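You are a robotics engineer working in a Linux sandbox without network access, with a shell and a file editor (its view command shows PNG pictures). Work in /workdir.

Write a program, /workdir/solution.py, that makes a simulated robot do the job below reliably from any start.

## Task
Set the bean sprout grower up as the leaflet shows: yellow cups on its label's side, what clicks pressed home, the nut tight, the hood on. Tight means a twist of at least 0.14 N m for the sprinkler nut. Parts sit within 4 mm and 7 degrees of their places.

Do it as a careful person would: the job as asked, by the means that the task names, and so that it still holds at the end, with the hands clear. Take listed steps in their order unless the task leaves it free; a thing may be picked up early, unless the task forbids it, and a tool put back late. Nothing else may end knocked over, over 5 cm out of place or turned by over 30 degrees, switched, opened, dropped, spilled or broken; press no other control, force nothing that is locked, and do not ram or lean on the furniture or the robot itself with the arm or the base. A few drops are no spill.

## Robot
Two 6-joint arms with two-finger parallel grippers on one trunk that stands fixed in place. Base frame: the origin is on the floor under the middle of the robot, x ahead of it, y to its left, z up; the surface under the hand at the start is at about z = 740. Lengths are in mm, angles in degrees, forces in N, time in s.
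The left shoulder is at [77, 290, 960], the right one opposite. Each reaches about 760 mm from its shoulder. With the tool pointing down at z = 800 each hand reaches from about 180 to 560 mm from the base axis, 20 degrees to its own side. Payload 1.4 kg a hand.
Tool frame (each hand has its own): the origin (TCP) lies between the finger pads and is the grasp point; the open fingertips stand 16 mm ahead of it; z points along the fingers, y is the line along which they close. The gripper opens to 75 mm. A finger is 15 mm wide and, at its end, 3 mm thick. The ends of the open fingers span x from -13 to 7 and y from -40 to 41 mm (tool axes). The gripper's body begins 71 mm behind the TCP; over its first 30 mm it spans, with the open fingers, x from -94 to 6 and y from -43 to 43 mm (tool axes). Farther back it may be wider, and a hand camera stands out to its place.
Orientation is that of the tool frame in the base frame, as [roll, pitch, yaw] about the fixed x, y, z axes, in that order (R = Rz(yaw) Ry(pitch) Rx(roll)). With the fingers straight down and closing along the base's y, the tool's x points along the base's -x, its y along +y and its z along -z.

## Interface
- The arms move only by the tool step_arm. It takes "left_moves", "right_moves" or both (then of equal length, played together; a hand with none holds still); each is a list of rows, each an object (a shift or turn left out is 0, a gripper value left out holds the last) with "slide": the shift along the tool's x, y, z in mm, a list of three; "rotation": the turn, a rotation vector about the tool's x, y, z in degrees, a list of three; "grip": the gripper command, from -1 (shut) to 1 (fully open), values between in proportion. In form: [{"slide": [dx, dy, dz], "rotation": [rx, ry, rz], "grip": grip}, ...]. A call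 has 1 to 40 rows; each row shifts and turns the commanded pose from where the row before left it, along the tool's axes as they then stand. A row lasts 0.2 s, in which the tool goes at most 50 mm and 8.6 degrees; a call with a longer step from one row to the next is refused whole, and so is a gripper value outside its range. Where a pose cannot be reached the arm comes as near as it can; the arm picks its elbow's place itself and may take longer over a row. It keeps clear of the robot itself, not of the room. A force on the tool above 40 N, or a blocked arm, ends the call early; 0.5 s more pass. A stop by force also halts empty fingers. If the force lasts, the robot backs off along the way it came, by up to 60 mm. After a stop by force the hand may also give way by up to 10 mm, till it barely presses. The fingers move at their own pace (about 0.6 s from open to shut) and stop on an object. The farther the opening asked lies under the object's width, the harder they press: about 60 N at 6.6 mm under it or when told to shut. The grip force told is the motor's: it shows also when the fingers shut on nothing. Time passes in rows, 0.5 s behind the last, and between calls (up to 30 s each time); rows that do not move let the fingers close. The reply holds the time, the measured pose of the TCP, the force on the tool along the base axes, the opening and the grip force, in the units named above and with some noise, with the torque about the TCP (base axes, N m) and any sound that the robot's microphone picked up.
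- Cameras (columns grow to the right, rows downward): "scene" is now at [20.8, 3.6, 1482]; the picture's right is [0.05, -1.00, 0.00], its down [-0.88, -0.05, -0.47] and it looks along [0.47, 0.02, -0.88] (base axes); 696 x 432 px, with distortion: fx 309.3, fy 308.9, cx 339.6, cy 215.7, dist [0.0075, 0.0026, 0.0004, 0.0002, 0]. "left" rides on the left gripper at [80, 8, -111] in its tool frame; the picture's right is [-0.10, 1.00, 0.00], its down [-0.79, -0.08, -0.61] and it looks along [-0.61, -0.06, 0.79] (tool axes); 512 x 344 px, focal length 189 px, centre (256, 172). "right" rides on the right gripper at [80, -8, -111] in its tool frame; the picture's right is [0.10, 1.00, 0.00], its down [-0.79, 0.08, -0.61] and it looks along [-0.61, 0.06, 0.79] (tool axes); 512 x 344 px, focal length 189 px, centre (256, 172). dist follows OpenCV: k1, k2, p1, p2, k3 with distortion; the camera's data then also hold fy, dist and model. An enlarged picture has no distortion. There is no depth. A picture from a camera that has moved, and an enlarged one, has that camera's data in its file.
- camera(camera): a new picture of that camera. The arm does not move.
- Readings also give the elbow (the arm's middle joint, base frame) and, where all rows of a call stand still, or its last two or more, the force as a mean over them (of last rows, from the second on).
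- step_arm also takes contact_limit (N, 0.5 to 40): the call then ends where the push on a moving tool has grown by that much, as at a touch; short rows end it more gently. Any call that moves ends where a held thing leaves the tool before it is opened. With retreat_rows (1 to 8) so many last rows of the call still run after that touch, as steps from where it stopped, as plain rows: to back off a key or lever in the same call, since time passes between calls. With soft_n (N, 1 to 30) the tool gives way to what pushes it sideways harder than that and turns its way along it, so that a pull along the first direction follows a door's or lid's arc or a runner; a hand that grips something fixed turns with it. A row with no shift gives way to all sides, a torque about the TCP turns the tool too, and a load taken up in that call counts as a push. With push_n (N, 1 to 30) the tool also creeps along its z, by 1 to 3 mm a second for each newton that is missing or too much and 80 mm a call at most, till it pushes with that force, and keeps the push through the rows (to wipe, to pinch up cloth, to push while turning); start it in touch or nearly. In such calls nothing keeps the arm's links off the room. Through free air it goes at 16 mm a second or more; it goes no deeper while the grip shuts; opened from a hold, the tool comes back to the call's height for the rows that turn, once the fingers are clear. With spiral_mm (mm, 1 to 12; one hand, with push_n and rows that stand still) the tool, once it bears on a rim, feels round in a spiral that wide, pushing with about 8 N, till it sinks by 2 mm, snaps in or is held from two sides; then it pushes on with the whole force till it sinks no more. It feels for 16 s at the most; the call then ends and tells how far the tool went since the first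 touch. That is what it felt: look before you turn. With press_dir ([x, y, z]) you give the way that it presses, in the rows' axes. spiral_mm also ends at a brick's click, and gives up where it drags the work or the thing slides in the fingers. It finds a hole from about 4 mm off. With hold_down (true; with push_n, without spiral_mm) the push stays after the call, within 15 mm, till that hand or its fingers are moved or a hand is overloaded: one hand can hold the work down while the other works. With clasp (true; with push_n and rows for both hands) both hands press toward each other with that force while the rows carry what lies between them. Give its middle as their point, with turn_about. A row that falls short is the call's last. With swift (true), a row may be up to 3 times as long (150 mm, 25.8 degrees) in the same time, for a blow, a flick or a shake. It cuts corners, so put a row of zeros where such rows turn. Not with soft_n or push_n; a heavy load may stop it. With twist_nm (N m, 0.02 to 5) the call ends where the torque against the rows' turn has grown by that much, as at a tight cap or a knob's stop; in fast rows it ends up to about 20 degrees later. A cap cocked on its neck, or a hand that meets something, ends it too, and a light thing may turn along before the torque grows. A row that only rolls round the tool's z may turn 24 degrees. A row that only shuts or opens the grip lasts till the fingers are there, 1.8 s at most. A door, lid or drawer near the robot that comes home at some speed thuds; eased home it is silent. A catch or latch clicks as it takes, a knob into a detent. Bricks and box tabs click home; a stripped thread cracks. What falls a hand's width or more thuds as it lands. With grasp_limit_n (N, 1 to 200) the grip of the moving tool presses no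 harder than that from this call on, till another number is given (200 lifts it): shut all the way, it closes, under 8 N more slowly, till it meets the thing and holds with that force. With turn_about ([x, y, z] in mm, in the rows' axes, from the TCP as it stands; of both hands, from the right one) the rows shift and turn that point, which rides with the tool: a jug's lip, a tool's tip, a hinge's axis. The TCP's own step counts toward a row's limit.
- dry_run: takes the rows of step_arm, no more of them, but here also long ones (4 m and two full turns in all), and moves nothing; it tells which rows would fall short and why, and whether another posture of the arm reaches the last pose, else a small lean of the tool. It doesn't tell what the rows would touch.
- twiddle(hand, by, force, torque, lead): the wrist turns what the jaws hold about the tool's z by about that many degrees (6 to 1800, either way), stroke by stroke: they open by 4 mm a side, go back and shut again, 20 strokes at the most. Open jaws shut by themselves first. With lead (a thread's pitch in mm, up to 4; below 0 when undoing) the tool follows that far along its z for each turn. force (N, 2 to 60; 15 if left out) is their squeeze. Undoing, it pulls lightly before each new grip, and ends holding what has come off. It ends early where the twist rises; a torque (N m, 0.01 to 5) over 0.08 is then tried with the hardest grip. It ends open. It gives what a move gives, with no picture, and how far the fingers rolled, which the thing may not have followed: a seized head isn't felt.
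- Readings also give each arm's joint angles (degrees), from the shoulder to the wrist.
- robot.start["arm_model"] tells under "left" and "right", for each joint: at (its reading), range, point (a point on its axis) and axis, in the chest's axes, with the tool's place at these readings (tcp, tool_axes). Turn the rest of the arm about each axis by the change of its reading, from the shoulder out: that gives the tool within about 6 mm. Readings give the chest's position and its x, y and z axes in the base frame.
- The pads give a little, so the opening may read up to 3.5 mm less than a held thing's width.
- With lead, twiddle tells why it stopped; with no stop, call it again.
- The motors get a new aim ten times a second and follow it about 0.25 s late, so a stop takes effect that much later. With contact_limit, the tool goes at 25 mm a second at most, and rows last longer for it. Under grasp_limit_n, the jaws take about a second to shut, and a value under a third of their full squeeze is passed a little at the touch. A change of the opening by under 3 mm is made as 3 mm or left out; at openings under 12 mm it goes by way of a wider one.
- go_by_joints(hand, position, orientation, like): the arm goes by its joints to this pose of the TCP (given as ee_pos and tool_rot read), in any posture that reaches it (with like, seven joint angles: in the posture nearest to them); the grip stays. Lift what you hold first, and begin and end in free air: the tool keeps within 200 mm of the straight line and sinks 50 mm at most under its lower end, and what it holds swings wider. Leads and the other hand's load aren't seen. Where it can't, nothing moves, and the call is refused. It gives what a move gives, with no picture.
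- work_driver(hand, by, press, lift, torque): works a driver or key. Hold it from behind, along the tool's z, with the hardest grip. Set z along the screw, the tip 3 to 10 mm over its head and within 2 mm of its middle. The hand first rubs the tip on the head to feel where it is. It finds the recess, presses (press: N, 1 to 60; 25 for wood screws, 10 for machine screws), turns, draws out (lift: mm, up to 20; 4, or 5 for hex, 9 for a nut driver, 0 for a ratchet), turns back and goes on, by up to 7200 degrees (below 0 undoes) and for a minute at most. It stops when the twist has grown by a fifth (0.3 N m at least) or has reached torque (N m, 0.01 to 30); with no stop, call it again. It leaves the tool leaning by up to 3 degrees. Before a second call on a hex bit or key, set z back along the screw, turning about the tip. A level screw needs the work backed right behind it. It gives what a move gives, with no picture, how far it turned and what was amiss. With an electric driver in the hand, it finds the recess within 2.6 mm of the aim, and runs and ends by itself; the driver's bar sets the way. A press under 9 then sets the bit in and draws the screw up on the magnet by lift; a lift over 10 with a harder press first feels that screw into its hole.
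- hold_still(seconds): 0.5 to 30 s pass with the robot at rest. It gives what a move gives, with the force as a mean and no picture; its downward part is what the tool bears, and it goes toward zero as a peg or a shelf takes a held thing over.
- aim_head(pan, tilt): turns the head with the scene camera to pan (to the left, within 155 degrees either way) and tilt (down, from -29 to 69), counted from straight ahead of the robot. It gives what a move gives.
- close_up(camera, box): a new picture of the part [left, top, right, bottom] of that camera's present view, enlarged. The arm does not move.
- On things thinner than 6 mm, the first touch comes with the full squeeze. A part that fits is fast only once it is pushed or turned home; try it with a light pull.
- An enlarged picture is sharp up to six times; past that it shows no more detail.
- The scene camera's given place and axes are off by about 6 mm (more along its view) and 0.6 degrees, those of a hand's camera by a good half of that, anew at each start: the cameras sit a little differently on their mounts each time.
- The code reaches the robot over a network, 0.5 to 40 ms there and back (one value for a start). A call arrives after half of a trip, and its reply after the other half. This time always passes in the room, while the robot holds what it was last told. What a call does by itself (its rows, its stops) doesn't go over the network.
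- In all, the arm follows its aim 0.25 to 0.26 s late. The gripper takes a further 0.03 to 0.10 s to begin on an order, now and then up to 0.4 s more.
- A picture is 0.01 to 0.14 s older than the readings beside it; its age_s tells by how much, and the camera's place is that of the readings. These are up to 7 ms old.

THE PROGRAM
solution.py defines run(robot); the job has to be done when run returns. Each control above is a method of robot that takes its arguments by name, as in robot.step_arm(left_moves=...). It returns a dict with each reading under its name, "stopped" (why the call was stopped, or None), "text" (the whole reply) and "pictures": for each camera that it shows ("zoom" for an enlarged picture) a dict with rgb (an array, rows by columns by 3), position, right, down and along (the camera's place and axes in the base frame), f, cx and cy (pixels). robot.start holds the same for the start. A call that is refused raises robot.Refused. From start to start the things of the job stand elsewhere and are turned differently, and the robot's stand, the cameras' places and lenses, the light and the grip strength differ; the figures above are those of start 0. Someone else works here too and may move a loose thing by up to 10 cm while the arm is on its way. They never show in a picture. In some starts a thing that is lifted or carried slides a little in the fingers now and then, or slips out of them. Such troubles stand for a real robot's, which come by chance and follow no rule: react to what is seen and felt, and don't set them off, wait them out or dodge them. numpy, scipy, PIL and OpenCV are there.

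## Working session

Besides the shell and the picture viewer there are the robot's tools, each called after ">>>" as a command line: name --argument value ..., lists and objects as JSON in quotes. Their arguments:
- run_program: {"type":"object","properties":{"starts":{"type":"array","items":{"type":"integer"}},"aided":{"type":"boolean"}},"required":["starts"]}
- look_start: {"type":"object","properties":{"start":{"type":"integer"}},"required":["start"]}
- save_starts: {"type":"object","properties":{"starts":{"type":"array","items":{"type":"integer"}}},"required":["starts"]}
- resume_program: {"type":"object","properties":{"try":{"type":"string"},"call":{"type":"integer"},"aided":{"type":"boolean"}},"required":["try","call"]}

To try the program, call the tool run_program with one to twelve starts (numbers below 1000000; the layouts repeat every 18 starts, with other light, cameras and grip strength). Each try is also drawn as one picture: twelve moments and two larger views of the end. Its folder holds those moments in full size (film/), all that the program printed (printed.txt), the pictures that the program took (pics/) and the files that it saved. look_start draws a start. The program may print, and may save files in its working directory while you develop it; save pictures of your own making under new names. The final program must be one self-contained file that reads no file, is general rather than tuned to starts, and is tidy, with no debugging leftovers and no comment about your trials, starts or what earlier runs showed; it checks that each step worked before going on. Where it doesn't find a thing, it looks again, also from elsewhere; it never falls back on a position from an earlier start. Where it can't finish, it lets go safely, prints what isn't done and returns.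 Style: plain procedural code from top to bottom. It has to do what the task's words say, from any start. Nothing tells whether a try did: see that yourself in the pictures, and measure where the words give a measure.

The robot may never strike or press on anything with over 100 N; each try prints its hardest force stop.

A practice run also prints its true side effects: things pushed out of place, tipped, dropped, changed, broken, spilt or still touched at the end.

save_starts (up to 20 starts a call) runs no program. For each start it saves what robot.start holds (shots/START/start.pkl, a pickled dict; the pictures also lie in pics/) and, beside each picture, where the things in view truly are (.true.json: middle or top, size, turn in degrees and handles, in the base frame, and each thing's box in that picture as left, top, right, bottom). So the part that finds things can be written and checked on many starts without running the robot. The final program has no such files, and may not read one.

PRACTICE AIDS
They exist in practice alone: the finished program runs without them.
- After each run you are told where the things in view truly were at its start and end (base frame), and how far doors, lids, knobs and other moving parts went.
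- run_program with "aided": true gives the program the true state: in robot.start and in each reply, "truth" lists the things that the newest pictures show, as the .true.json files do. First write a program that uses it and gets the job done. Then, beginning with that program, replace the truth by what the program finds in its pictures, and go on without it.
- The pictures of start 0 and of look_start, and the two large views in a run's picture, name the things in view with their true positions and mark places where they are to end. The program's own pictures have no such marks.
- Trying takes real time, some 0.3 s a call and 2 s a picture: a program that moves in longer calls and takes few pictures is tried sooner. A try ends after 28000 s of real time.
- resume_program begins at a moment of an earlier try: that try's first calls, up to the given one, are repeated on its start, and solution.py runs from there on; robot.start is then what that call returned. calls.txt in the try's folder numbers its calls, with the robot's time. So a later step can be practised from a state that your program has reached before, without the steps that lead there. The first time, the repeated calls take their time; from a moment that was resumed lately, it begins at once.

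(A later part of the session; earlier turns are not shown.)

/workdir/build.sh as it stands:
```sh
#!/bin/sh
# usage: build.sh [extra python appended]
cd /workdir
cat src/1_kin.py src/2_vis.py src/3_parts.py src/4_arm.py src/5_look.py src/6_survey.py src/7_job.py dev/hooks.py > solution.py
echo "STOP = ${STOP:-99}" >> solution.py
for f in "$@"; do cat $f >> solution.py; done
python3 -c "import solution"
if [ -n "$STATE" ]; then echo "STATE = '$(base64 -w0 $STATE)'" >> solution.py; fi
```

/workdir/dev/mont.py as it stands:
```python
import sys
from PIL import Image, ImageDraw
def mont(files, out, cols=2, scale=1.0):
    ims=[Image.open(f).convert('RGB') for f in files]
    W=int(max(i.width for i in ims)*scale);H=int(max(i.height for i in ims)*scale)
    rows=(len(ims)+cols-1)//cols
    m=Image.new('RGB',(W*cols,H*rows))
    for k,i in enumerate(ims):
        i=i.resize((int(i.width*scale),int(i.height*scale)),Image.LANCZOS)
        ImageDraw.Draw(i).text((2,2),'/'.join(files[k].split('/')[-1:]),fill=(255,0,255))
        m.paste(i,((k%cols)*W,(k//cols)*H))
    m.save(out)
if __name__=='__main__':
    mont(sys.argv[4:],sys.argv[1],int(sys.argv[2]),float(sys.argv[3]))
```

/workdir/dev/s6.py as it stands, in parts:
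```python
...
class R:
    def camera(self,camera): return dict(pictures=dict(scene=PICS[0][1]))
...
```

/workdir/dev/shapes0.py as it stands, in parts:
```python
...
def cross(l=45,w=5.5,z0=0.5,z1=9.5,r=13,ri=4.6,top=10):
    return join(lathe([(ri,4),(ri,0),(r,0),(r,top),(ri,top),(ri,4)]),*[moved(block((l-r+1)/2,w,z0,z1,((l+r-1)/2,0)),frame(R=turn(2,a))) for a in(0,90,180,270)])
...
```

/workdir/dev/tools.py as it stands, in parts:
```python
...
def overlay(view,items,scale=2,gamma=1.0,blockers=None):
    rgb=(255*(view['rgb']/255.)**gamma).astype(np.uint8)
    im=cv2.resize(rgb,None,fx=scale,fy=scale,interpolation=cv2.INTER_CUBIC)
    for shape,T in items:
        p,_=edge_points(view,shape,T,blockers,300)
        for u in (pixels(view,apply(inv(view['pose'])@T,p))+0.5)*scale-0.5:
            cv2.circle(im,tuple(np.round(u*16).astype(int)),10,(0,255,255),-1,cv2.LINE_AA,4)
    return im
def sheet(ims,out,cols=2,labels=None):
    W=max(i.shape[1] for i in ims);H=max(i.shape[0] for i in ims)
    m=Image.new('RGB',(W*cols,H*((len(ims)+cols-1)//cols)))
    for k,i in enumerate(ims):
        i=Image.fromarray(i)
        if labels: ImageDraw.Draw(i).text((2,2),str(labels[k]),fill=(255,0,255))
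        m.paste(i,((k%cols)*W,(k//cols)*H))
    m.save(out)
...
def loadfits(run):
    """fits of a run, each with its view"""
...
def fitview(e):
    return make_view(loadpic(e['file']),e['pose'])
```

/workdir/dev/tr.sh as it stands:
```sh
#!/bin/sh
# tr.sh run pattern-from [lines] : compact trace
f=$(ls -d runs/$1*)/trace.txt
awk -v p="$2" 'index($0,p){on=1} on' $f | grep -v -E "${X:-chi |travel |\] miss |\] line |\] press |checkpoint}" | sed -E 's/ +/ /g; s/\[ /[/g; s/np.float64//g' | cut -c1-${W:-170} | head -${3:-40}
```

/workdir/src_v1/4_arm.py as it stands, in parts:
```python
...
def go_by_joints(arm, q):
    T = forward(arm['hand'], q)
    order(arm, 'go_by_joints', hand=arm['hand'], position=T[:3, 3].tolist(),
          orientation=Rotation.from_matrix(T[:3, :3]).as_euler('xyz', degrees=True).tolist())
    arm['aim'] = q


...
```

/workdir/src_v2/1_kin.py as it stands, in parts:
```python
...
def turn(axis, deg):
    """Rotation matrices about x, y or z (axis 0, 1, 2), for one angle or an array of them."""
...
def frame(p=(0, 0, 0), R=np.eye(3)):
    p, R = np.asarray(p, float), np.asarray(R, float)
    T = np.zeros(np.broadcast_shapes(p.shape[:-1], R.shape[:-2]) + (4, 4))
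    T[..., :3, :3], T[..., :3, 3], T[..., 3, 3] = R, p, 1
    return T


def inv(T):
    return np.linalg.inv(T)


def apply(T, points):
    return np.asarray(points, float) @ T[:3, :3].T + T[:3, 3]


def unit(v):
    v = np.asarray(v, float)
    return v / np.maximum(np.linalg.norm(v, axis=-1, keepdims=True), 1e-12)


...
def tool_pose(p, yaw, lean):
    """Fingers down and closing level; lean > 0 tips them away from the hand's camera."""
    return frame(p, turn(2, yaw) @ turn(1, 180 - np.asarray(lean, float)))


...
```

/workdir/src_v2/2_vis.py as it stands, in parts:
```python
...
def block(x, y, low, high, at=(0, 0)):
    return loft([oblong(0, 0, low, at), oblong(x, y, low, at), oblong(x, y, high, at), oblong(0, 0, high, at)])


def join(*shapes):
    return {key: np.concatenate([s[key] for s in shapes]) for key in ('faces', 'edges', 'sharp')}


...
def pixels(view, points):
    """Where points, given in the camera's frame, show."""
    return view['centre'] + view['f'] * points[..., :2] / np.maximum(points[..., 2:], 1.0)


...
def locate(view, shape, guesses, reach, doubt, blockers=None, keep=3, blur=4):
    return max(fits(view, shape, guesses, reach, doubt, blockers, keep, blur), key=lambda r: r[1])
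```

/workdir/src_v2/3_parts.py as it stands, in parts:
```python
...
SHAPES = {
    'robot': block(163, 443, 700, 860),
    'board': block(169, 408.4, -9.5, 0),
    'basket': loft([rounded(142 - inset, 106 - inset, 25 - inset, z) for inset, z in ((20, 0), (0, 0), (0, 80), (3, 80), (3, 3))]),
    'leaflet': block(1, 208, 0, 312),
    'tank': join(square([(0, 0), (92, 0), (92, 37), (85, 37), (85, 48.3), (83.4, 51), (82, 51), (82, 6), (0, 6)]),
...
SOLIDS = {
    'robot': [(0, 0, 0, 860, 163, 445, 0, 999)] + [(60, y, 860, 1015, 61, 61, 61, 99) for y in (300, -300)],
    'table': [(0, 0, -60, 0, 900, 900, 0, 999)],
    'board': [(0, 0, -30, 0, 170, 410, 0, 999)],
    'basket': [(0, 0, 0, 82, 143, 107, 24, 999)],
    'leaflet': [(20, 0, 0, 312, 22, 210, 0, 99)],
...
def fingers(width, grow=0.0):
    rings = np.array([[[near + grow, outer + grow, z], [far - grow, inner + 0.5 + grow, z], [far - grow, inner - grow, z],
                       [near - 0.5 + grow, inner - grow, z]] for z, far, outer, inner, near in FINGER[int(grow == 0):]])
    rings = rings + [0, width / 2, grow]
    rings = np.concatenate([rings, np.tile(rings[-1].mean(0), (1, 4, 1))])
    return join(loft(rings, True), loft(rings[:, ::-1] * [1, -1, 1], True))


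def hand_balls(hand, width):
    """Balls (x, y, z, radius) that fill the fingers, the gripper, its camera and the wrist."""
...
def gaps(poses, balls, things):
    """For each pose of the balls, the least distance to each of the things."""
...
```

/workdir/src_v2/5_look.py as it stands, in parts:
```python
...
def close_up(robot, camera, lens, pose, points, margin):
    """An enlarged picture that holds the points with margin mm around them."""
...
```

```bash
cd /workdir && R=runs/037_start9; python3 dev/mont.py /tmp/a.png 3 1.0 $R/v230_load.jpg $R/v231_base.jpg $R/v229_sight.jpg $(ls $R/v*_base.jpg | tail -1) $(ls $R/v*_nut.jpg | sed -n '$p') $(ls $R/v*_load.jpg | tail -2 | head -1); grep -E "lowered|pushed|felt|\] down|eased|grip right nut|TROUBLE" $R/trace.txt | awk -F'[][ ]+' '$2>525' | grep -E "lowered|grip|TROUBLE|down|eased" | cut -c1-120 | sed -E 's/ +/ /g'; grep -E "lowered|pushed|felt|\] down|eased|grip .* nut" runs/037_start0/trace.txt | tail -12 | cut -c1-120 | sed -E 's/ +/ /g'
```

```text
[544 773s] lowered [-0.52 -0.16 6.35] [-0.06 0.36 -1.94] F [-3.1, -1.8, 6.3] w 27.0
[557 806s] lowered [-0.08 0.22 7.25] [-0.68 -0.7 0.99] F [-3.7, -3.4, 4.3] w 27.0
[568 836s] lowered [-0.21 0.08 6.77] [-0.79 -0.06 -0.69] F [-4.1, -3.0, 4.3] w 27.0
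[579 866s] lowered [-0.16 0.18 6.91] [-0.16 0.2 0.03] F [-4.7, -3.0, 3.9] w 27.0
[599 911s] lowered [1.5 0.09 7.15] [-0.85 -0.5 0.21] F [-4.6, -2.5, 3.7] w 27.0
[603 932s] TROUBLE the nut does not go in
[617 951s] grip right nut lean 30 yaw 144 36 cost 163 135 26
[637 985s] lowered [ 0.5 -0.02 7.47] [0.85 0.57 0.21] F [-4.6, -2.1, 2.7] w 27.0
[650 1018s] lowered [-0.34 -0.01 7.55] [ 0.21 -0.27 1.62] F [-4.7, -2.8, 3.5] w 27.0
[670 1062s] lowered [-0.58 -0.7 7.6 ] [-0.12 -0.27 1.67] F [-2.4, -1.1, 4.3] w 27.0
[680 1091s] lowered [0.39 0.13 7.81] [0.41 0.06 0.51] F [-3.7, -1.0, 3.6] w 27.0
[689 1118s] lowered [-0.23 0.25 7.84] [-0.16 0.31 -0.87] F [-4.0, -2.1, 4.3] w 27.0
[693 1139s] TROUBLE the nut does not go in
[707 1159s] grip right nut lean 20 yaw 324 36 cost 125 99 25
[722 1185s] lowered [-0.6 0.02 6.35] [ 0.09 1.23 -0.36] F [-4.5, -2.2, 3.6] w 27.0
[733 1216s] lowered [-0.26 -0.14 7.13] [-0.32 0.5 0.28] F [-4.7, -3.1, 4.9] w 27.0
[742 1242s] lowered [0.64 0.84 7.13] [0.18 0.93 0.5 ] F [-4.6, -2.4, 5.1] w 27.0
[758 1281s] lowered [-0.15 -0.08 7.04] [-0.53 1.04 1.56] F [-4.2, -1.8, 3.8] w 27.0
[768 1309s] lowered [ 0.05 -0.19 7.38] [ 0.32 0.25 -0.46] F [-3.1, -0.8, 4.4] w 27.0
[772 1330s] TROUBLE the nut does not go in
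[786 1349s] grip right nut lean 20 yaw 216 36 cost 123 97 25
[811 1390s] lowered [ 0.19 -0.83 7.31] [ 0.76 0.03 -0.61] F [-5.5, -2.6, 5.1] w 27.0
[819 1416s] lowered [ 0.61 -0.44 7.32] [0.1 0.27 0.25] F [-4.0, -3.4, 4.1] w 27.0
[833 1451s] lowered [ 0.06 -0.86 7.61] [-0.19 -0.22 -1.46] F [-2.8, -1.0, 4.6] w 27.0
[844 1482s] lowered [0.2 0.46 7.3 ] [0.55 0.1 0.49] F [-2.6, -1.8, 4.4] w 27.0
[855 1512s] lowered [-0.51 -0.25 7.13] [-0.29 -0.53 0.28] F [-4.9, -2.5, 4.4] w 27.0
[859 1532s] TROUBLE the nut does not go in
[873 1551s] grip right nut lean 15 yaw 144 36 cost 120 93 25
[892 1581s] lowered [0.69 0.21 6.4 ] [ 1.01 -0.17 0.02] F [-0.9, -0.6, 4.9] w 26.7
[901 1608s] lowered [-0.93 -1.12 7.47] [-0.66 -0.99 0.79] F [-0.6, -0.4, 4.2] w 26.7
[911 1636s] lowered [-0.23 -0.68 7.62] [-0.25 -0.23 0.1 ] F [-3.5, -1.9, 3.4] w 26.7
[923 1668s] lowered [-0.08 0.32 7.33] [ 0.11 -1.09 0.81] F [-3.2, -3.1, 3.9] w 26.7
[934 1698s] lowered [-0.24 0.1 7.44] [-0.84 -1.13 -0.09] F [-3.7, -1.9, 4.9] w 26.7
[938 1719s] TROUBLE the nut does not go in
[952 1738s] grip right nut lean 0 yaw 252 312 cost 190 140 30
[978 1779s] lowered [0.7 0.51 6.6 ] [-1.34 -0.56 -0.62] F [-3.0, -2.8, 2.4] w 27.0
[998 1822s] lowered [ 1.35 -0.72 7.93] [ 0.92 0.19 -8.29] F [-0.7, -0.7, 6.0] w 27.0
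[1017 1865s] lowered [ 0.37 -0.59 7.82] [-0.01 0.65 -4.71] F [-4.5, -1.6, 3.8] w 27.0
[1034 1904s] lowered [-0.23 0.28 7.77] [ 1.13 1.41 -9.17] F [-3.5, -2.5, 4.0] w 27.0
[1053 1946s] lowered [0.67 0.44 7.35] [ 1.46 0.39 -6.44] F [-3.1, -1.6, 4.1] w 27.0
[1057 1966s] TROUBLE the nut does not go in
[1071 1987s] grip right nut lean 0 yaw 252 312 cost 212 160 33
[1098 2028s] lowered [0.11 0.02 6.7 ] [-0.82 -0.01 3.32] F [-5.0, -1.5, 3.0] w 27.5
[1118 2071s] lowered [ 4.4 -3.05 8.76] [ 0.39 -0.99 -5.02] F [-4.0, -1.9, 2.4] w 27.0
[1128 2100s] lowered [0.31 0.32 6.38] [ 0.68 0.85 -4.37] F [-2.7, -1.3, 3.7] w 27.0
[1138 2128s] lowered [-2.1 0.23 1.19] [ 0.77 0.55 -0.52] F [-2.3, -1.5, 0.4] w 27.0
[1139 2129s] down [-1.34 1.84 2.21] [ 0. -0.2 0.1] F [4.3, 1.1, 0.5] w 27.0
[1141 2132s] eased [-1.98 2. 1.62] [ 0.14 -0.15 0.09] F [-2.0, -1.4, -0.4] w 27.0
[1341 2533s] down [ 1.27 1.59 -0.74] [ 0. -0.14 -0.29] F [1.8, -1.2, 2.5] w 26.7
[442 663s] eased [-0.83 -1.83 2.16] [ 0.44 -0.2 -0.25] F [-5.4, -4.2, -0.9] w 10.9
[446 666s] grip left nut lean -35 yaw 0 0 cost inf inf inf
[446 666s] grip right nut lean 20 yaw 324 42 cost 130 104 25
[466 698s] lowered [-0.1 -0.58 6.69] [ 2. -1.57 -0.43] F [-5.9, -3.1, 2.3] w 27.2
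[468 701s] pushed [-0.04 -0.81 7.6 ] [ 1.93 -1.65 -0.43] F [-0.5, -0.3, 1.9] w 27.2
[470 719s] felt [ 4.78 -1.67 8.63] [-4.61 -7.72 -0.44] F [5.0, 2.3, 2.5] w 27.2
[476 727s] lowered [-0.06 0.97 2.24] [-0.39 0.52 1.22] F [-0.4, -1.8, 0.5] w 27.2
[477 728s] down [-0.2 -0.43 0.02] [-0.1 0.13 0.09] F [3.2, 1.2, 7.4] w 27.2
[479 731s] eased [1.16 0.74 0.74] [-0.31 0.18 0.22] F [1.4, 1.4, 2.5] w 27.2
[725 1186s] down [-4.62 -7.01 11.05] [-0.59 0.01 -0.02] F [-2.7, -1.9, 9.9] w 26.9
[727 1202s] felt [ 4.35 0.43 -1.8 ] [ 0.81 -2.22 -2.53] F [-0.6, 0.3, -0.8] w 26.9
[743 1219s] down [-2.83 -0.46 -1.99] [-0.33 0.65 -0.19] F [0.7, -1.0, 0.7] w 26.9
```

View /tmp/a.png

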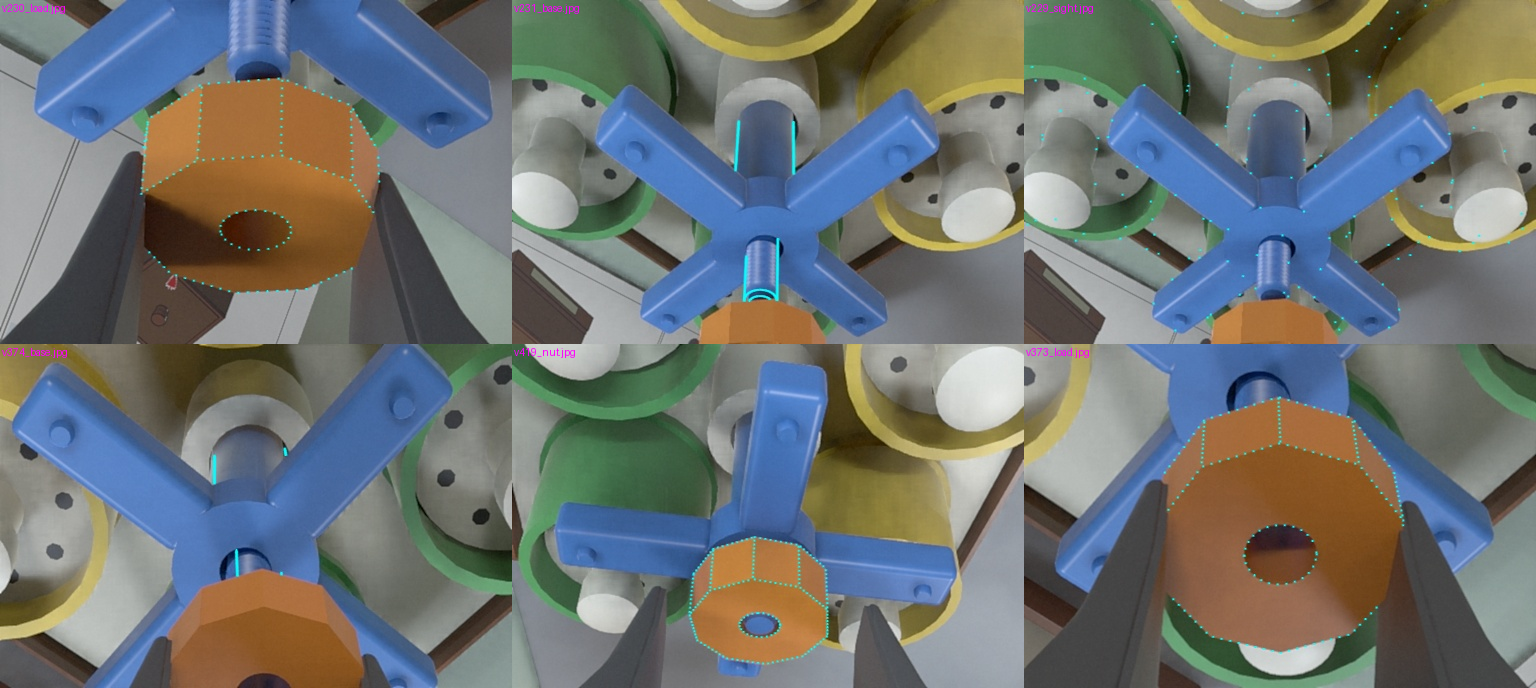

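```bash
cd /workdir && tail -30 dev/tools.py; cat dev/env.py | tail -5; grep -n "def loadfits" -A22 -r dev/*.py | head -40
```

```text
            J[:,len(free):]=np.c_[pull,np.radians(np.cross(p,pull))]
            data.append((np.r_[np.arange(len(free)),len(free)+6*g+np.arange(6)],J,o,w))
        P=np.diag(1/np.r_[np.full(len(free),sd0),np.tile(doubt,G)]**2);x=np.zeros(len(P))
        back=np.r_[np.zeros(len(free)),np.concatenate([np.r_[(inv(T)@Q)[:3,3],rotvec((inv(T)@Q)[:3,:3])] for T,Q in zip(Ts,priors)])]
        for width in (.7*span,.4*span,.3*span):
            H=P.copy();b=P@back
            for ix,J,o,w0 in data:
                w=0.3*w0/(1+((o-J@x[ix])/width)**2)**2;H[np.ix_(ix,ix)]+=J.T@(w[:,None]*J);b[ix]+=J.T@(w*o)
            x=np.linalg.solve(H,b)
        for k,n in enumerate(free): par[n]+=x[k]
        for g in range(G):
            s=x[len(free)+6*g:][:6];Ts[g]=Ts[g]@frame(s[:3],rotmat(s[3:]))
    sd=np.sqrt(np.diag(np.linalg.inv(H)))
    sc=[np.mean(w0*np.exp(-((o-J@x[ix])/1.2)**2)) for ix,J,o,w0 in data]
    print(' '.join('%s=%.2f(%.2f)'%(n,par[n],sd[k]) for k,n in enumerate(free)),'score %.2f min %.2f'%(np.mean(sc),min(sc)))
    return par,Ts
def loadfits(run):
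    """fits of a run, each with its view"""
    F=[];f=open(run+'/fits.pkl','rb')
    while True:
        try: F.append(pickle.load(f))
        except EOFError: break
    calls=[int(l.split()[0]) for l in open(run+'/calls.txt') if l.split() and l.split()[-1]=='close_up']
    files=sorted(glob.glob(run+'/pics/*_zoom.png'),key=lambda f:int(os.path.basename(f).split('_')[0]))
    m=dict(zip(calls[::-1],files[::-1]))
    for e in F:
        c=max(k for k in m if k<=e['call']); e['file']=m[c]
    return {e['n']:e for e in F}
def fitview(e):
    return make_view(loadpic(e['file']),e['pose'])
import sys
for f in ('src/1_kin.py','src/2_vis.py','src/3_parts.py','dev/tools.py'):
    s=open('/workdir/'+f).read()
    if f.endswith('2_vis.py'): s=s.replace("    return points[keep], unit(step[keep])","    view['dbg']=index[keep],share[keep]\n    return points[keep], unit(step[keep])")
    exec(s)
dev/tools.py:93:def loadfits(run):
dev/tools.py-94-    """fits of a run, each with its view"""
dev/tools.py-95-    F=[];f=open(run+'/fits.pkl','rb')
dev/tools.py-96-    while True:
dev/tools.py-97-        try: F.append(pickle.load(f))
dev/tools.py-98-        except EOFError: break
dev/tools.py-99-    calls=[int(l.split()[0]) for l in open(run+'/calls.txt') if l.split() and l.split()[-1]=='close_up']
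dev/tools.py-100-    files=sorted(glob.glob(run+'/pics/*_zoom.png'),key=lambda f:int(os.path.basename(f).split('_')[0]))
dev/tools.py-101-    m=dict(zip(calls[::-1],files[::-1]))
dev/tools.py-102-    for e in F:
dev/tools.py-103-        c=max(k for k in m if k<=e['call']); e['file']=m[c]
dev/tools.py-104-    return {e['n']:e for e in F}
dev/tools.py-105-def fitview(e):
dev/tools.py-106-    return make_view(loadpic(e['file']),e['pose'])
```

```bash
cd /workdir && cat > /tmp/t3.py <<'E'
exec(open('/workdir/dev/env.py').read())
def faces(e,skip):
    a=[a for a in e['arms'].values() if a['held']][0]
    F=[apply(a['tool'],join(fingers(a['width'],0.8),block(50,52,-101,-58,(-42,0)))['faces'])]
    return np.concatenate(F+[apply(T,SHAPES[k]['faces']) for k,T,_ in e['things'].values() if k in SHAPES and k not in skip+('board',)]),a
for run in ('runs/037_start9','runs/037_start0'):
  F=loadfits(run); ims=[]
  for n,e in F.items():
    if e['tag']=='base' and any(a['held']=='nut' for a in e['arms'].values()):
        e2=dict(e); prev=[F[k] for k in range(n-1,n-5,-1) if F[k]['tag']=='sight'][0]; e2['file']=prev['file']
        v=fitview(e2); B,a=faces(e,('cross',)); C0=e['things']['cross'][1]; R0=e['things']['riser'][1]
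        C,sc,info=locate(v,SHAPES['cross'],[C0@frame(R=turn(2,x)) for x in (0,-4,4,8,-8)],5,[3,3,3,1,1,5],B)
        top=apply(e['T'],[0,0,107]); top0=apply(R0,[0,0,107]); d=unit((top-v['pose'][:3,3])*[1,1,0]); A=np.array([d,np.cross([0,0,1],d),[0,0,1]])
        print(n,e['call'],'riser sc %.2f'%e['score'],'refined-prior',A@(top-top0),'cross sc %.2f'%sc,'cross-prior',A@(C[:3,3]-C0[:3,3]),'crosstop-used',A@(apply(C,[0,0,25])-top),'tilt %.1f'%np.degrees(np.arccos(C[2,2])),'view %.0f'%np.degrees(np.arccos(-unit(top-v['pose'][:3,3])[2])), 'A',A[0,:2], 'x', e['T'][:2,0])
E
python3 /tmp/t3.py | sed -E 's/ +/ /g' | awk 'NR<7 || NR%3==0 || NR>32'
```

```text
231 540 riser sc 0.47 refined-prior [ 0.38 0.25 -0.02] cross sc 0.77 cross-prior [-0.08 -0.06 0.19] crosstop-used [-3.05 0.75 0.22] tilt 0.1 view 49 A [0.7 0.72] x [1. 0.01]
234 551 riser sc 0.32 refined-prior [ 0.32 0.3 -0.01] cross sc 0.77 cross-prior [-0.11 -0.04 0.21] crosstop-used [-3.15 0.81 0.24] tilt 0.1 view 49 A [0.69 0.72] x [1. 0.01]
237 564 riser sc 0.49 refined-prior [0.2 0.35 0.08] cross sc 0.78 cross-prior [-0.07 -0.07 0.03] crosstop-used [-2.83 0.67 -0.06] tilt 0.2 view 50 A [0.69 0.72] x [1. 0.01]
240 575 riser sc 0.50 refined-prior [ 0.21 0.24 -0.02] cross sc 0.77 cross-prior [-0.01 -0.04 0.01] crosstop-used [-2.85 0.8 0.03] tilt 0.3 view 50 A [0.69 0.72] x [1. 0.01]
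243 586 riser sc 0.30 refined-prior [0.55 0.3 0.07] cross sc 0.78 cross-prior [-0.19 -0.05 0.26] crosstop-used [-3.34 0.72 0.19] tilt 0.2 view 50 A [0.7 0.72] x [1. 0.01]
254 635 riser sc 0.71 refined-prior [ 1.84 -0.05 -0.02] cross sc 0.75 cross-prior [ 0.14 -0.02 -0.02] crosstop-used [-4.58 0.8 0.01] tilt 0.1 view 43 A [0.78 0.63] x [1. 0.01]
263 677 riser sc 0.70 refined-prior [ 1.87 -0.16 -0.01] cross sc 0.75 cross-prior [-0.05 -0.02 0.22] crosstop-used [-4.76 0.86 0.23] tilt 0.3 view 42 A [0.78 0.63] x [1. 0.01]
279 729 riser sc 0.37 refined-prior [ 0.28 0.2 -0.05] cross sc 0.76 cross-prior [-0.01 -0.07 0.12] crosstop-used [-2.93 0.89 0.16] tilt 0.4 view 48 A [0.68 0.73] x [1. 0.01]
288 765 riser sc 0.32 refined-prior [0.6 0.17 0.06] cross sc 0.78 cross-prior [-0.01 -0.05 -0. ] crosstop-used [-3.2 0.95 -0.07] tilt 0.3 view 50 A [0.67 0.74] x [1. 0.01]
304 826 riser sc 0.44 refined-prior [0.18 0.33 0.05] cross sc 0.78 cross-prior [-0.23 -0.03 0.25] crosstop-used [-3. 0.71 0.2 ] tilt 0.2 view 49 A [0.69 0.72] x [1. 0.01]
320 889 riser sc 0.67 refined-prior [ 0.63 0.31 -0. ] cross sc 0.75 cross-prior [-0.08 -0.01 0.42] crosstop-used [-3.5 0.76 0.44] tilt 0.2 view 42 A [0.7 0.72] x [1. 0.01]
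329 918 riser sc 0.74 refined-prior [1.45 0. 0. ] cross sc 0.76 cross-prior [-0. -0.08 0.15] crosstop-used [-4.12 0.94 0.14] tilt 0.3 view 43 A [0.69 0.73] x [1. 0.01]
345 985 riser sc 0.29 refined-prior [-0.32 -0.33 0. ] cross sc 0.80 cross-prior [-0.22 0.02 0.54] crosstop-used [-0.89 -2.28 0.54] tilt 0.3 view 28 A [ 0.71 -0.7 ] x [1. 0.01]
354 1041 riser sc 0.22 refined-prior [ 0.07 -0.14 0.01] cross sc 0.80 cross-prior [ 0.08 0.09 -0.12] crosstop-used [-0.98 -2.51 -0.11] tilt 0.1 view 29 A [ 0.73 -0.68] x [1. 0.01]
371 1125 riser sc 0.37 refined-prior [-0.38 0.72 -0.01] cross sc 0.79 cross-prior [0.02 0.11 0.51] crosstop-used [-0.68 -3.56 0.54] tilt 0.7 view 30 A [ 0.66 -0.75] x [1. 0.01]
374 1135 riser sc 0.22 refined-prior [-0.04 -0.25 0. ] cross sc 0.80 cross-prior [0.1 0.08 0.03] crosstop-used [-0.95 -2.44 0.04] tilt 0.4 view 30 A [ 0.71 -0.7 ] x [1. 0.01]
193 462 riser sc 0.55 refined-prior [1.57 0.4 0. ] cross sc 0.78 cross-prior [ 0.16 -0.09 -0.08] crosstop-used [ 0.13 -1.65 -0.08] tilt 0.1 view 49 A [0.7 0.71] x [ 1. -0.01]
196 473 riser sc 0.61 refined-prior [-0.13 -0.49 0.22] cross sc 0.77 cross-prior [ 0.19 -0.03 -0.21] crosstop-used [ 1.97 -0.68 -0.43] tilt 0.3 view 48 A [0.73 0.68] x [ 1. -0.01]
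```

```bash
cd /workdir && cat > /tmp/t4.py <<'E'
exec(open('/tmp/t3.py').read().split('for run in')[0])
ims=[]
for run,ns in (('runs/037_start9',(231,254,329)),('runs/037_start0',(193,196))):
  F=loadfits(run)
  for n in ns:
    e=F[n]; prev=[F[k] for k in range(n-1,n-5,-1) if F[k]['tag']=='sight'][0]
    v=fitview(dict(e,file=prev['file'])); B,a=faces(e,('cross',)); C0=e['things']['cross'][1]
    C,sc,info=locate(v,SHAPES['cross'],[C0],5,[3,3,3,1,1,5],B)
    R=C@frame([0,0,-82]); im=overlay(v,[(SHAPES['riser'],R)],4,0.7,faces(e,('riser',))[0]); im0=overlay(v,[],4,0.7)
    u=(pixels(v,apply(inv(v['pose'])@R,[0,0,99]))*4).astype(int)
    crop=lambda i:np.pad(i,((200,200),(200,200),(0,0)))[u[1]:u[1]+400,u[0]+50:u[0]+350]
    ims+=[np.vstack([crop(im0),crop(im)])]
sheet(ims,'/tmp/a.png',5)
E
python3 /tmp/t4.py; for r in runs/029* runs/037*; do awk -v r=$r '/=====/{s=$NF; if(s=="cup"||s=="weight"||s=="cap")s=s} /lowered/{n[s]++} /felt/{f[s]++} /placed/{p[s]++} END{printf "%s ",r; for(k in n) printf "%s %d/%d/%d  ",k,n[k],f[k],p[k]; print ""}' $r/trace.txt; done
```

```text
runs/029_start16 cross 5/4/1  cap 1/0/1  nut 1/0/7  weight 4/1/5  pump 1/0/1  riser 1/1/1  deck 1/0/1  cup 4/0/4  
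runs/029_start2 cap 1/0/1  weight 3/0/7  pump 1/0/1  riser 1/1/1  deck 1/0/1  cup 4/0/5  
runs/029_start4 cap 1/0/1  weight 3/0/4  pump 1/0/1  riser 1/1/1  deck 1/0/1  cup 4/0/4  
runs/029_start7 cross 1/0/1  cap 2/1/1  nut 1/0/1  weight 4/2/4  pump 1/0/1  riser 3/3/1  deck 1/0/1  cup 4/0/5  
runs/037_start0 cross 1/0/1  cap 2/1/1  nut 2/1/1  weight 4/0/4  pump 1/0/1  riser 1/1/1  deck 1/0/1  cup 4/0/4  
runs/037_start16 cap 1/0/1  
runs/037_start2 cap 1/0/1  weight 3/0/3  pump 1/0/1  riser 1/1/1  deck 1/0/2  cup 4/0/4  
runs/037_start4 cap 1/0/1  pump 1/0/1  riser 1/1/1  deck 1/0/1  cup 4/0/4  
runs/037_start6 cap 1/0/1  
runs/037_start9 cross 1/0/1  cap 1/0/1  nut 34/33/1  weight 4/0/4  pump 1/0/1  riser 1/2/1  deck 1/0/1  cup 4/0/4  
```

View /tmp/a.png

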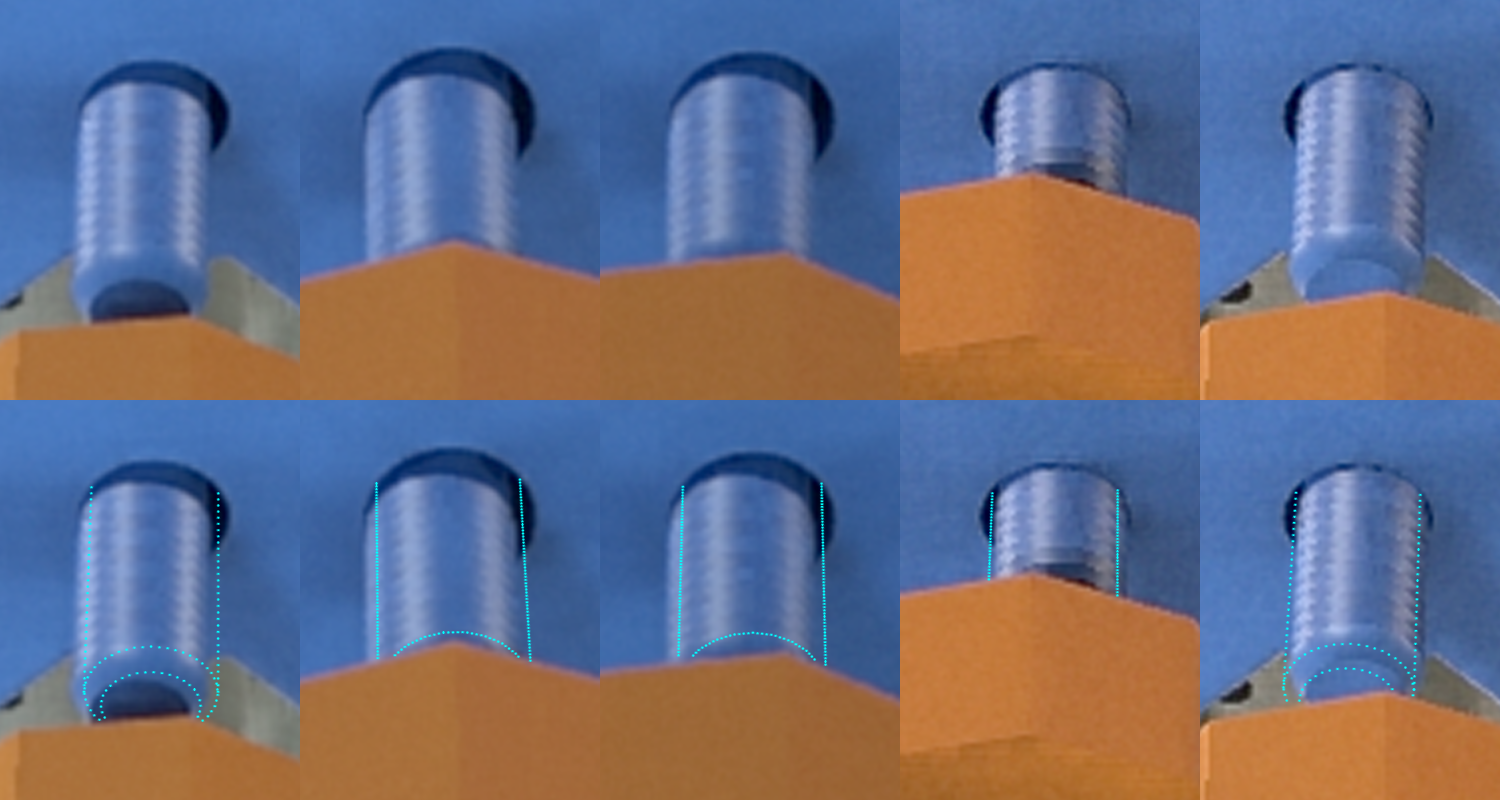

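```bash
cd /workdir && X="chi |checkpoint|\] press |\] line |sight|\] miss |v[0-9]+ (weight|cup|deck|hood|riser|cross|nut|board|basket|leaflet|tank|mount|base) " W=170 dev/tr.sh 037_start9 "stock missing" 62 | grep -v -E "inf inf inf|lack 0.0"
```

```text
[38 58s] stock missing [] tank [429, -101, 774] 0; hood [431, -323, 814] 0; deck [429, 124, 764] 0; green cup [254, 139, 776] 0; green cup' [256, -352, 776] 0; yellow cup
[38 58s] move left cap inf None None
[38 58s] move right cap 176 (np.int64(70), 20, np.int64(50), 12, (102.72408433554824)) [290.99 -598.19 760.31]
[42 71s] v028 near 0.90 [-0.03 -0.97 0.54] [0.77 0.41 -5.31]
[45 75s] width 18.6
[47 76s] v029 load 0.43 [-0.21 0.61 -0.89] [0.73 -0.1 0.45] [0.42 0.74 0.71 7.85 0.28 2.92] 18.6 27.5
[48 76s] v030 load 0.56 [0.61 -1.75 -2.23] [-11.26 -0.31 -3.78] [0.39 0.71 0.64 7.84 0.34 2.95] 18.6 27.5
[55 88s] v031 cap 0.00 [326.71 -597.46 739.75] tilt 0 depth 6.3 raw 0.87 sup 0.87 col 0.96 IMPLAUSIBLE 0.87
[55 88s] TROUBLE the cap is not where it was
[55 88s] ===== drain cap
[74 97s] v044 pump 0.11 [205.36 -684.84 765.21] tilt 72 depth -13.0 raw 0.13 sup 0.08 col 0.25
[75 97s] v045 pump 0.78 [465.09 270.83 748.91] tilt 0 depth -5.9 raw 0.78 sup 0.76 col 1.00
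[77 97s] v047 cap 0.90 [302.72 -591.69 739.77] tilt 0 depth -1.2 raw 0.90 sup 0.86 col 1.00
[77 97s] stock missing [] tank [429, -101, 774] 0; hood [431, -323, 814] 0; deck [429, 124, 764] 0; green cup [254, 139, 776] 0; green cup' [256, -352, 776] 0; yellow cup
[77 97s] grip right cap lean 25 yaw 310 325 cost 172 87 84
[82 130s] v049 near 0.86 [0.09 0.08 1.51] [-0.48 0.41 -6.26]
[84 132s] width 18.6
[86 134s] v050 load 0.48 [1.35 0.84 0.35] [-0.34 0.01 0.99] [0.26 0.04 0.41 1.22 0.31 2.68] 18.6 26.4
[87 134s] v051 load 0.54 [1.27 0.77 0.38] [-0.71 0.35 1.7 ] [0.35 0.07 0.55 1.62 0.38 3.58] 18.6 26.4
[89 142s] v052 load 0.50 [0.36 -0.07 -0.46] [0.14 -0.23 -0.4 ] [0.24 0.06 0.38 1.19 0.29 2.6 ] 18.6 25.5
[90 142s] v053 load 0.56 [0.69 -0.09 -0.98] [1.51 -0.17 2.33] [0.32 0.09 0.51 1.77 0.4 3.81] 18.6 25.5
[94 145s] v056 load 0.93 [-0.66 -0.79 1.01] [0.73 -0.21 -1.47] [0.1 0.07 0.17 0.83 0.17 1.74] 20.6 33.1
[96 149s] lowered [-0.97 0.36 2.11] [-0.26 1.34 1.26] F [-2.1, -0.6, 1.6] w 20.6
[97 150s] down [0.85 0.28 2.02] [-0.03 0. 0.23] F [3.3, 2.0, 1.6] w 20.6
[100 154s] REPLY step_arm None ['heard=snap']
[101 156s] eased [-0.22 0.5 0.34] [0.12 0.14 0.23] F [-1.5, -1.1, 0.2] w 20.6
[105 158s] v059 placed 0.92 [-0.33 0. 0.81] [-0.02 -0.01 -0.09]
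[105 158s] ===== pump
[105 158s] grip left pump lean 20 yaw 270 270 cost 213 106 106
[110 171s] v061 near 0.68 [-0.75 -0.61 0.49] [3.16 1.38 -5.44]
[115 177s] width 24.9
[117 179s] v062 load 0.24 [-1.12 1.71 -0.14] [0.29 -2.12 0.63] [0.24 0.19 0.48 0.76 1.07 0.39] 24.9 47.8
[118 179s] v063 load 0.73 [-8.3 1.53 2.89] [0.15 0.04 0.88] [0.23 0.13 0.41 0.64 0.46 0.41] 24.9 47.8
[119 182s] LAG [-9.6 33.08 95.42 35.49 -12.68 -39.85] [-46.4 64.66 43.18 54.69 -14.39 -41.03] ['t: 181.5', 'stopped in row 4 (left hand): the held thing left the tool; th
[119 182s] REPLY step_arm stopped in row 4 (left hand): the held thing left the tool; the commanded pose is now the measured one []
[120 182s] TROUBLE the left arm was stopped: stopped in row 4 (left hand): the held thing left the tool; the commanded pose is now the measured one
[120 182s] ===== pump
[139 189s] v076 pump 0.79 [472.27 266.88 748.93] tilt 0 depth -7.6 raw 0.79 sup 0.79 col 0.97
[140 189s] stock missing [] tank [429, -100, 775] 0; cap [429, -148, 766] 0; hood [431, -323, 814] 0; deck [429, 124, 764] 0; green cup [254, 139, 776] 0; green cup' [256
[140 189s] grip left pump lean 20 yaw 270 270 cost 212 106 106
[140 189s] grip right pump lean 55 yaw 15 15 cost 522 355 123
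[144 213s] v079 near 0.69 [-0.2 -0.04 0.43] [3.85 0.07 -5.8 ]
[149 219s] width 24.9
[151 220s] v080 load 0.22 [-1.29 1.76 -0.08] [0.34 -0.03 0.99] [0.29 0.19 0.47 0.71 1.04 0.41] 24.9 47.3
[152 220s] v081 load 0.76 [-7.84 1.63 2.83] [0.33 -0.06 0.67] [0.23 0.13 0.4 0.62 0.43 0.4 ] 24.9 47.3
[154 226s] v082 load 0.80 [0.01 0.01 -0.04] [0.06 0.2 0.02] [0.14 0.09 0.24 0.45 0.29 0.25] 24.9 47.1
[158 228s] v085 load 0.78 [-0.15 0.02 -0.19] [-0.19 1.36 0.18] [0.15 0.09 0.24 0.42 0.31 0.25] 24.9 47.0
```

```bash
cd /workdir && for r in runs/029* runs/037*; do awk -v r=$r '/=====/{s=$NF} s=="pump" && /grip/ && !/inf inf/{g=$4" "$7" "$9} s=="pump" && /width/{w=1} s=="pump" && / load /&&w{last=$0} s=="pump"&&w&&/travel/{print r,g,substr(last,1,100); w=0}' $r/trace.txt; done | sed -E 's/ +/ /g' | head -20; R=runs/037_start9; python3 dev/mont.py /tmp/a.png 3 1.0 $R/v078_sight.jpg $R/v079_near.jpg $R/v081_load.jpg; grep -A8 "v079 near" $R/trace.txt | cut -c1-100
```

```text
runs/029_start16 left 50 330 [117 158s] v059 load 0.50 [-2.6 -0.26 -0.18] [-2.55 1.05 -2.05] [0.32 0.17 0.54 0.63 0.37 0.46] 23
runs/029_start2 right 45 0 [95 132s] v046 load 0.79 [-2.21 0.06 0.05] [-0.58 -0.32 -0.07] [0.13 0.08 0.24 0.5 0.27 0.28] 25.
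runs/029_start4 left 25 270 [82 117s] v042 load 0.75 [ 0.88 -0.02 0.55] [-0.03 0.18 -0.11] [0.15 0.07 0.28 0.42 0.32 0.24] 25.
runs/029_start7 left 25 270 [109 174s] v044 load 0.58 [-0.31 2.11 1.78] [-0.01 -0.99 -0.11] [0.16 0.11 0.3 0.54 0.33 0.23] 23
runs/037_start0 left 20 0 [94 170s] v045 load 0.81 [-1.36 0.07 0.4 ] [-0.08 0. 0.08] [0.13 0.06 0.22 0.43 0.28 0.26] 24.
runs/037_start16 left 55 305 [221 341s] v125 load 0.62 [-3.43 -0.23 3.8 ] [-0.64 -0.09 -0.12] [0.22 0.13 0.38 0.81 0.31 0.55] 24
runs/037_start16 left 55 305 [264 404s] v148 load 0.54 [ 0.72 0.8 -1.32] [-0.6 0.21 -0.52] [0.27 0.17 0.44 0.49 0.3 0.34] 24
runs/037_start2 right 45 90 [102 158s] v047 load 0.82 [-0.96 0.07 0.12] [-0.11 -0.31 -0.84] [0.12 0.06 0.22 0.47 0.27 0.27] 25
runs/037_start4 left 25 270 [78 128s] v040 load 0.74 [ 0.35 -0.03 0.49] [-0.05 0.2 -0.25] [0.16 0.08 0.31 0.55 0.28 0.3 ] 25.
runs/037_start9 left 20 270 [118 179s] v063 load 0.73 [-8.3 1.53 2.89] [0.15 0.04 0.88] [0.23 0.13 0.41 0.64 0.46 0.41] 24.9 
runs/037_start9 right 55 15 [152 220s] v081 load 0.76 [-7.84 1.63 2.83] [ 0.33 -0.06 0.67] [0.23 0.13 0.4 0.62 0.43 0.4 ] 24
[144 213s] v079 near 0.69 [-0.2  -0.04  0.43] [ 3.85  0.07 -5.8 ]
[145 214s] miss [-1.06  1.11 -5.11]
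[146 215s] miss [-2.08  1.42 -4.13]
[147 216s] miss [-1.57  1.63 -3.88]
[148 218s] miss [-2.05  1.27 -3.61]
[149 219s] width 24.9
[151 220s] v080 load 0.22 [-1.29  1.76 -0.08] [ 0.34 -0.03  0.99] [0.29 0.19 0.47 0.71 1.04 0.41] 24
[152 220s] v081 load 0.76 [-7.84  1.63  2.83] [ 0.33 -0.06  0.67] [0.23 0.13 0.4  0.62 0.43 0.4 ] 24
[152 220s] travel left [426.95 -91.51 825.68] len 459 lack 0.0
```

View /tmp/a.png

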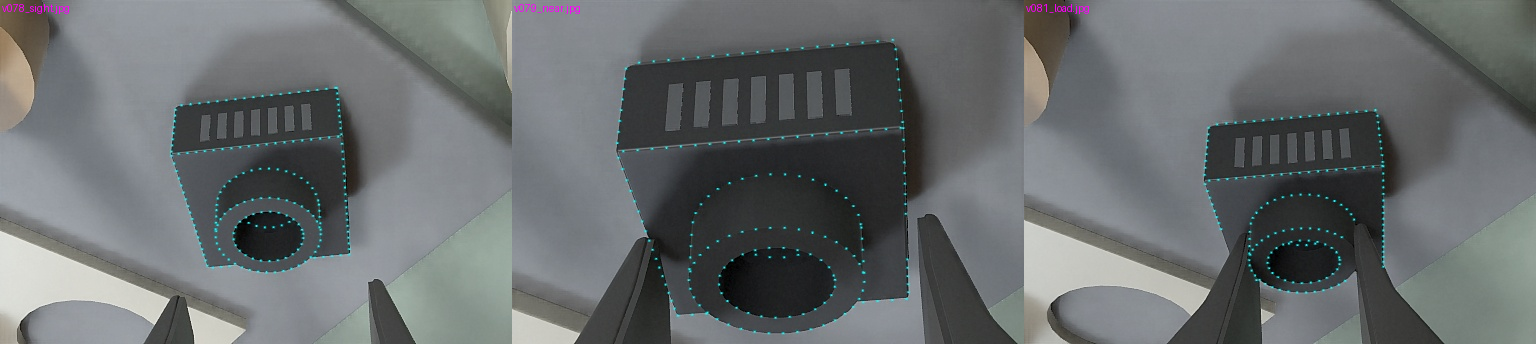

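```bash
cd /workdir && cat > /tmp/t5.py <<'E'
exec(open('/workdir/dev/env.py').read())
e=loadfits('runs/037_start9')[79]; a=e['arms']['left']; T=a['tool']; B=hand_balls('left',a['width']); print(T[:3,3],a['q'])
for k,(kind,P,_) in e['things'].items():
    th=dict(pose=P,solids=SOLIDS[kind]); g=[gaps(T[None],b[None],[th])[0,0] for b in B]
    if min(g)<50: print(k,'%.1f'%min(g),B[np.argmin(g)],'top in tool',apply(inv(T)@P,[0,0,SOLIDS[kind][-1][3]]))
E
python3 /tmp/t5.py; cat > dev/x3.py <<'E'

def run(robot):
    robot.close_up(camera='scene',box=[190,130,330,290])
    robot.go_by_joints(hand='right',position=[400,20,880],orientation=Rotation.from_matrix(tool_pose([0,0,0],75,35)[:3,:3]).as_euler('xyz',degrees=True).tolist())
    robot.camera(camera='right')
    robot.close_up(camera='right',box=[130,150,386,322])
E
./build.sh dev/x3.py
```

```text
[466.87 272.55 790.4 ] [ -3.18  36.26 102.42  25.79 -13.   -42.7 ]
table 34.2 [ 3.1  21.77 14.2   1.77] top in tool [-191.68 -162.86  121.05]
board 25.2 [ 3.1  21.77 14.2   1.77] top in tool [-180.25 -327.88  107.63]
basket 29.2 [ -9.3  35.3 -58.   15.3] top in tool [ 31.79 207.48 -45.25]
holder 36.1 [  4.07 -21.93   9.     1.93] top in tool [ 43.55 -58.04   7.41]
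riser 16.8 [ -9.3 -35.3 -58.   15.3] top in tool [ 14.74 -57.94 -74.39]
pump 5.9 [ 3.1  21.77 14.2   1.77] top in tool [-3.97  0.36 14.19]
```

>>> resume_program --try "037_start9" --call 148

```text
start 9: the program ran to its end; ended at 219 s after 4 calls; force stops 0; side effects: sprout pump is still touched; picture: runs/039_start9/film.png
truly, at the start (base frame, mm): cup deck middle [430.0, 125.0, 764.0], turned -90.0 degrees; soybean cup middle [304.0, 370.0, 767.0], turned -95.0 degrees; bean weight middle [306.0, 67.0, 764.0], turned 12.0 degrees; soybean cup middle [255.0, -260.0, 776.0], turned -90.0 degrees; bean weight middle [288.0, -15.0, 764.0], turned -141.0 degrees; mung bean cup middle [255.0, -350.0, 776.0], turned -90.0 degrees; bean weight middle [255.0, -99.0, 764.0], turned -90.0 degrees; mung bean cup middle [255.0, 140.0, 776.0], turned -90.0 degrees; bean weight middle [255.0, -176.0, 764.0], turned -90.0 degrees; sprinkler cross middle [255.0, -455.0, 762.0], turned -90.0 degrees; smoked hood middle [430.0, -322.0, 813.0], turned -90.0 degrees; drain cap middle [454.0, -535.0, 751.0], turned -13.0 degrees; water pump middle [467.0, 272.0, 764.0], turned 46.0 degrees; riser pipe middle [400.0, 262.0, 802.0], turned -90.0 degrees; sprinkler nut middle [386.0, -521.0, 750.0], turned 130.0 degrees; grey sprouter board middle [370.0, -100.0, 754.0], turned -90.0 degrees
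truly, at the end (base frame, mm): cup deck middle [430.0, 125.0, 764.0], turned -90.0 degrees; soybean cup middle [304.0, 370.0, 767.0], turned -95.0 degrees; bean weight middle [306.0, 67.0, 764.0], turned 12.0 degrees; soybean cup middle [255.0, -260.0, 776.0], turned -90.0 degrees; bean weight middle [288.0, -15.0, 764.0], turned -141.0 degrees; mung bean cup middle [255.0, -350.0, 776.0], turned -90.0 degrees; bean weight middle [255.0, -99.0, 764.0], turned -90.0 degrees; mung bean cup middle [255.0, 140.0, 776.0], turned -90.0 degrees; bean weight middle [255.0, -176.0, 764.0], turned -90.0 degrees; smoked hood middle [430.0, -322.0, 813.0], turned -90.0 degrees; drain cap middle [430.0, -148.0, 765.0], turned 116.0 degrees; water pump middle [481.0, 265.0, 764.0], turned 43.0 degrees; riser pipe middle [400.0, 262.0, 802.0], turned -90.0 degrees; sprouter tank middle [430.0, -100.0, 774.0], turned -90.0 degrees; grey sprouter board middle [370.0, -100.0, 754.0], turned -90.0 degrees; blue shorts middle [570.0, 441.0, 777.0], its own corners (two of the hem, then the upper outer ends) [[559.0, 396.0, 745.0], [689.0, 405.0, 745.0], [688.0, 509.0, 750.0], [539.0, 535.0, 746.0]], the middle of its top edge [645.0, 462.0, 745.0], 18% lying open
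```

```bash
cd /workdir; ls runs/039_start9/pics | tail -6; python3 dev/mont.py /tmp/a.png 3 0.9 $(ls runs/039_start9/pics/*.png | tail -3)
```

```text
175_zoom.json
175_zoom.png
177_right.json
177_right.png
178_zoom.json
178_zoom.png
```

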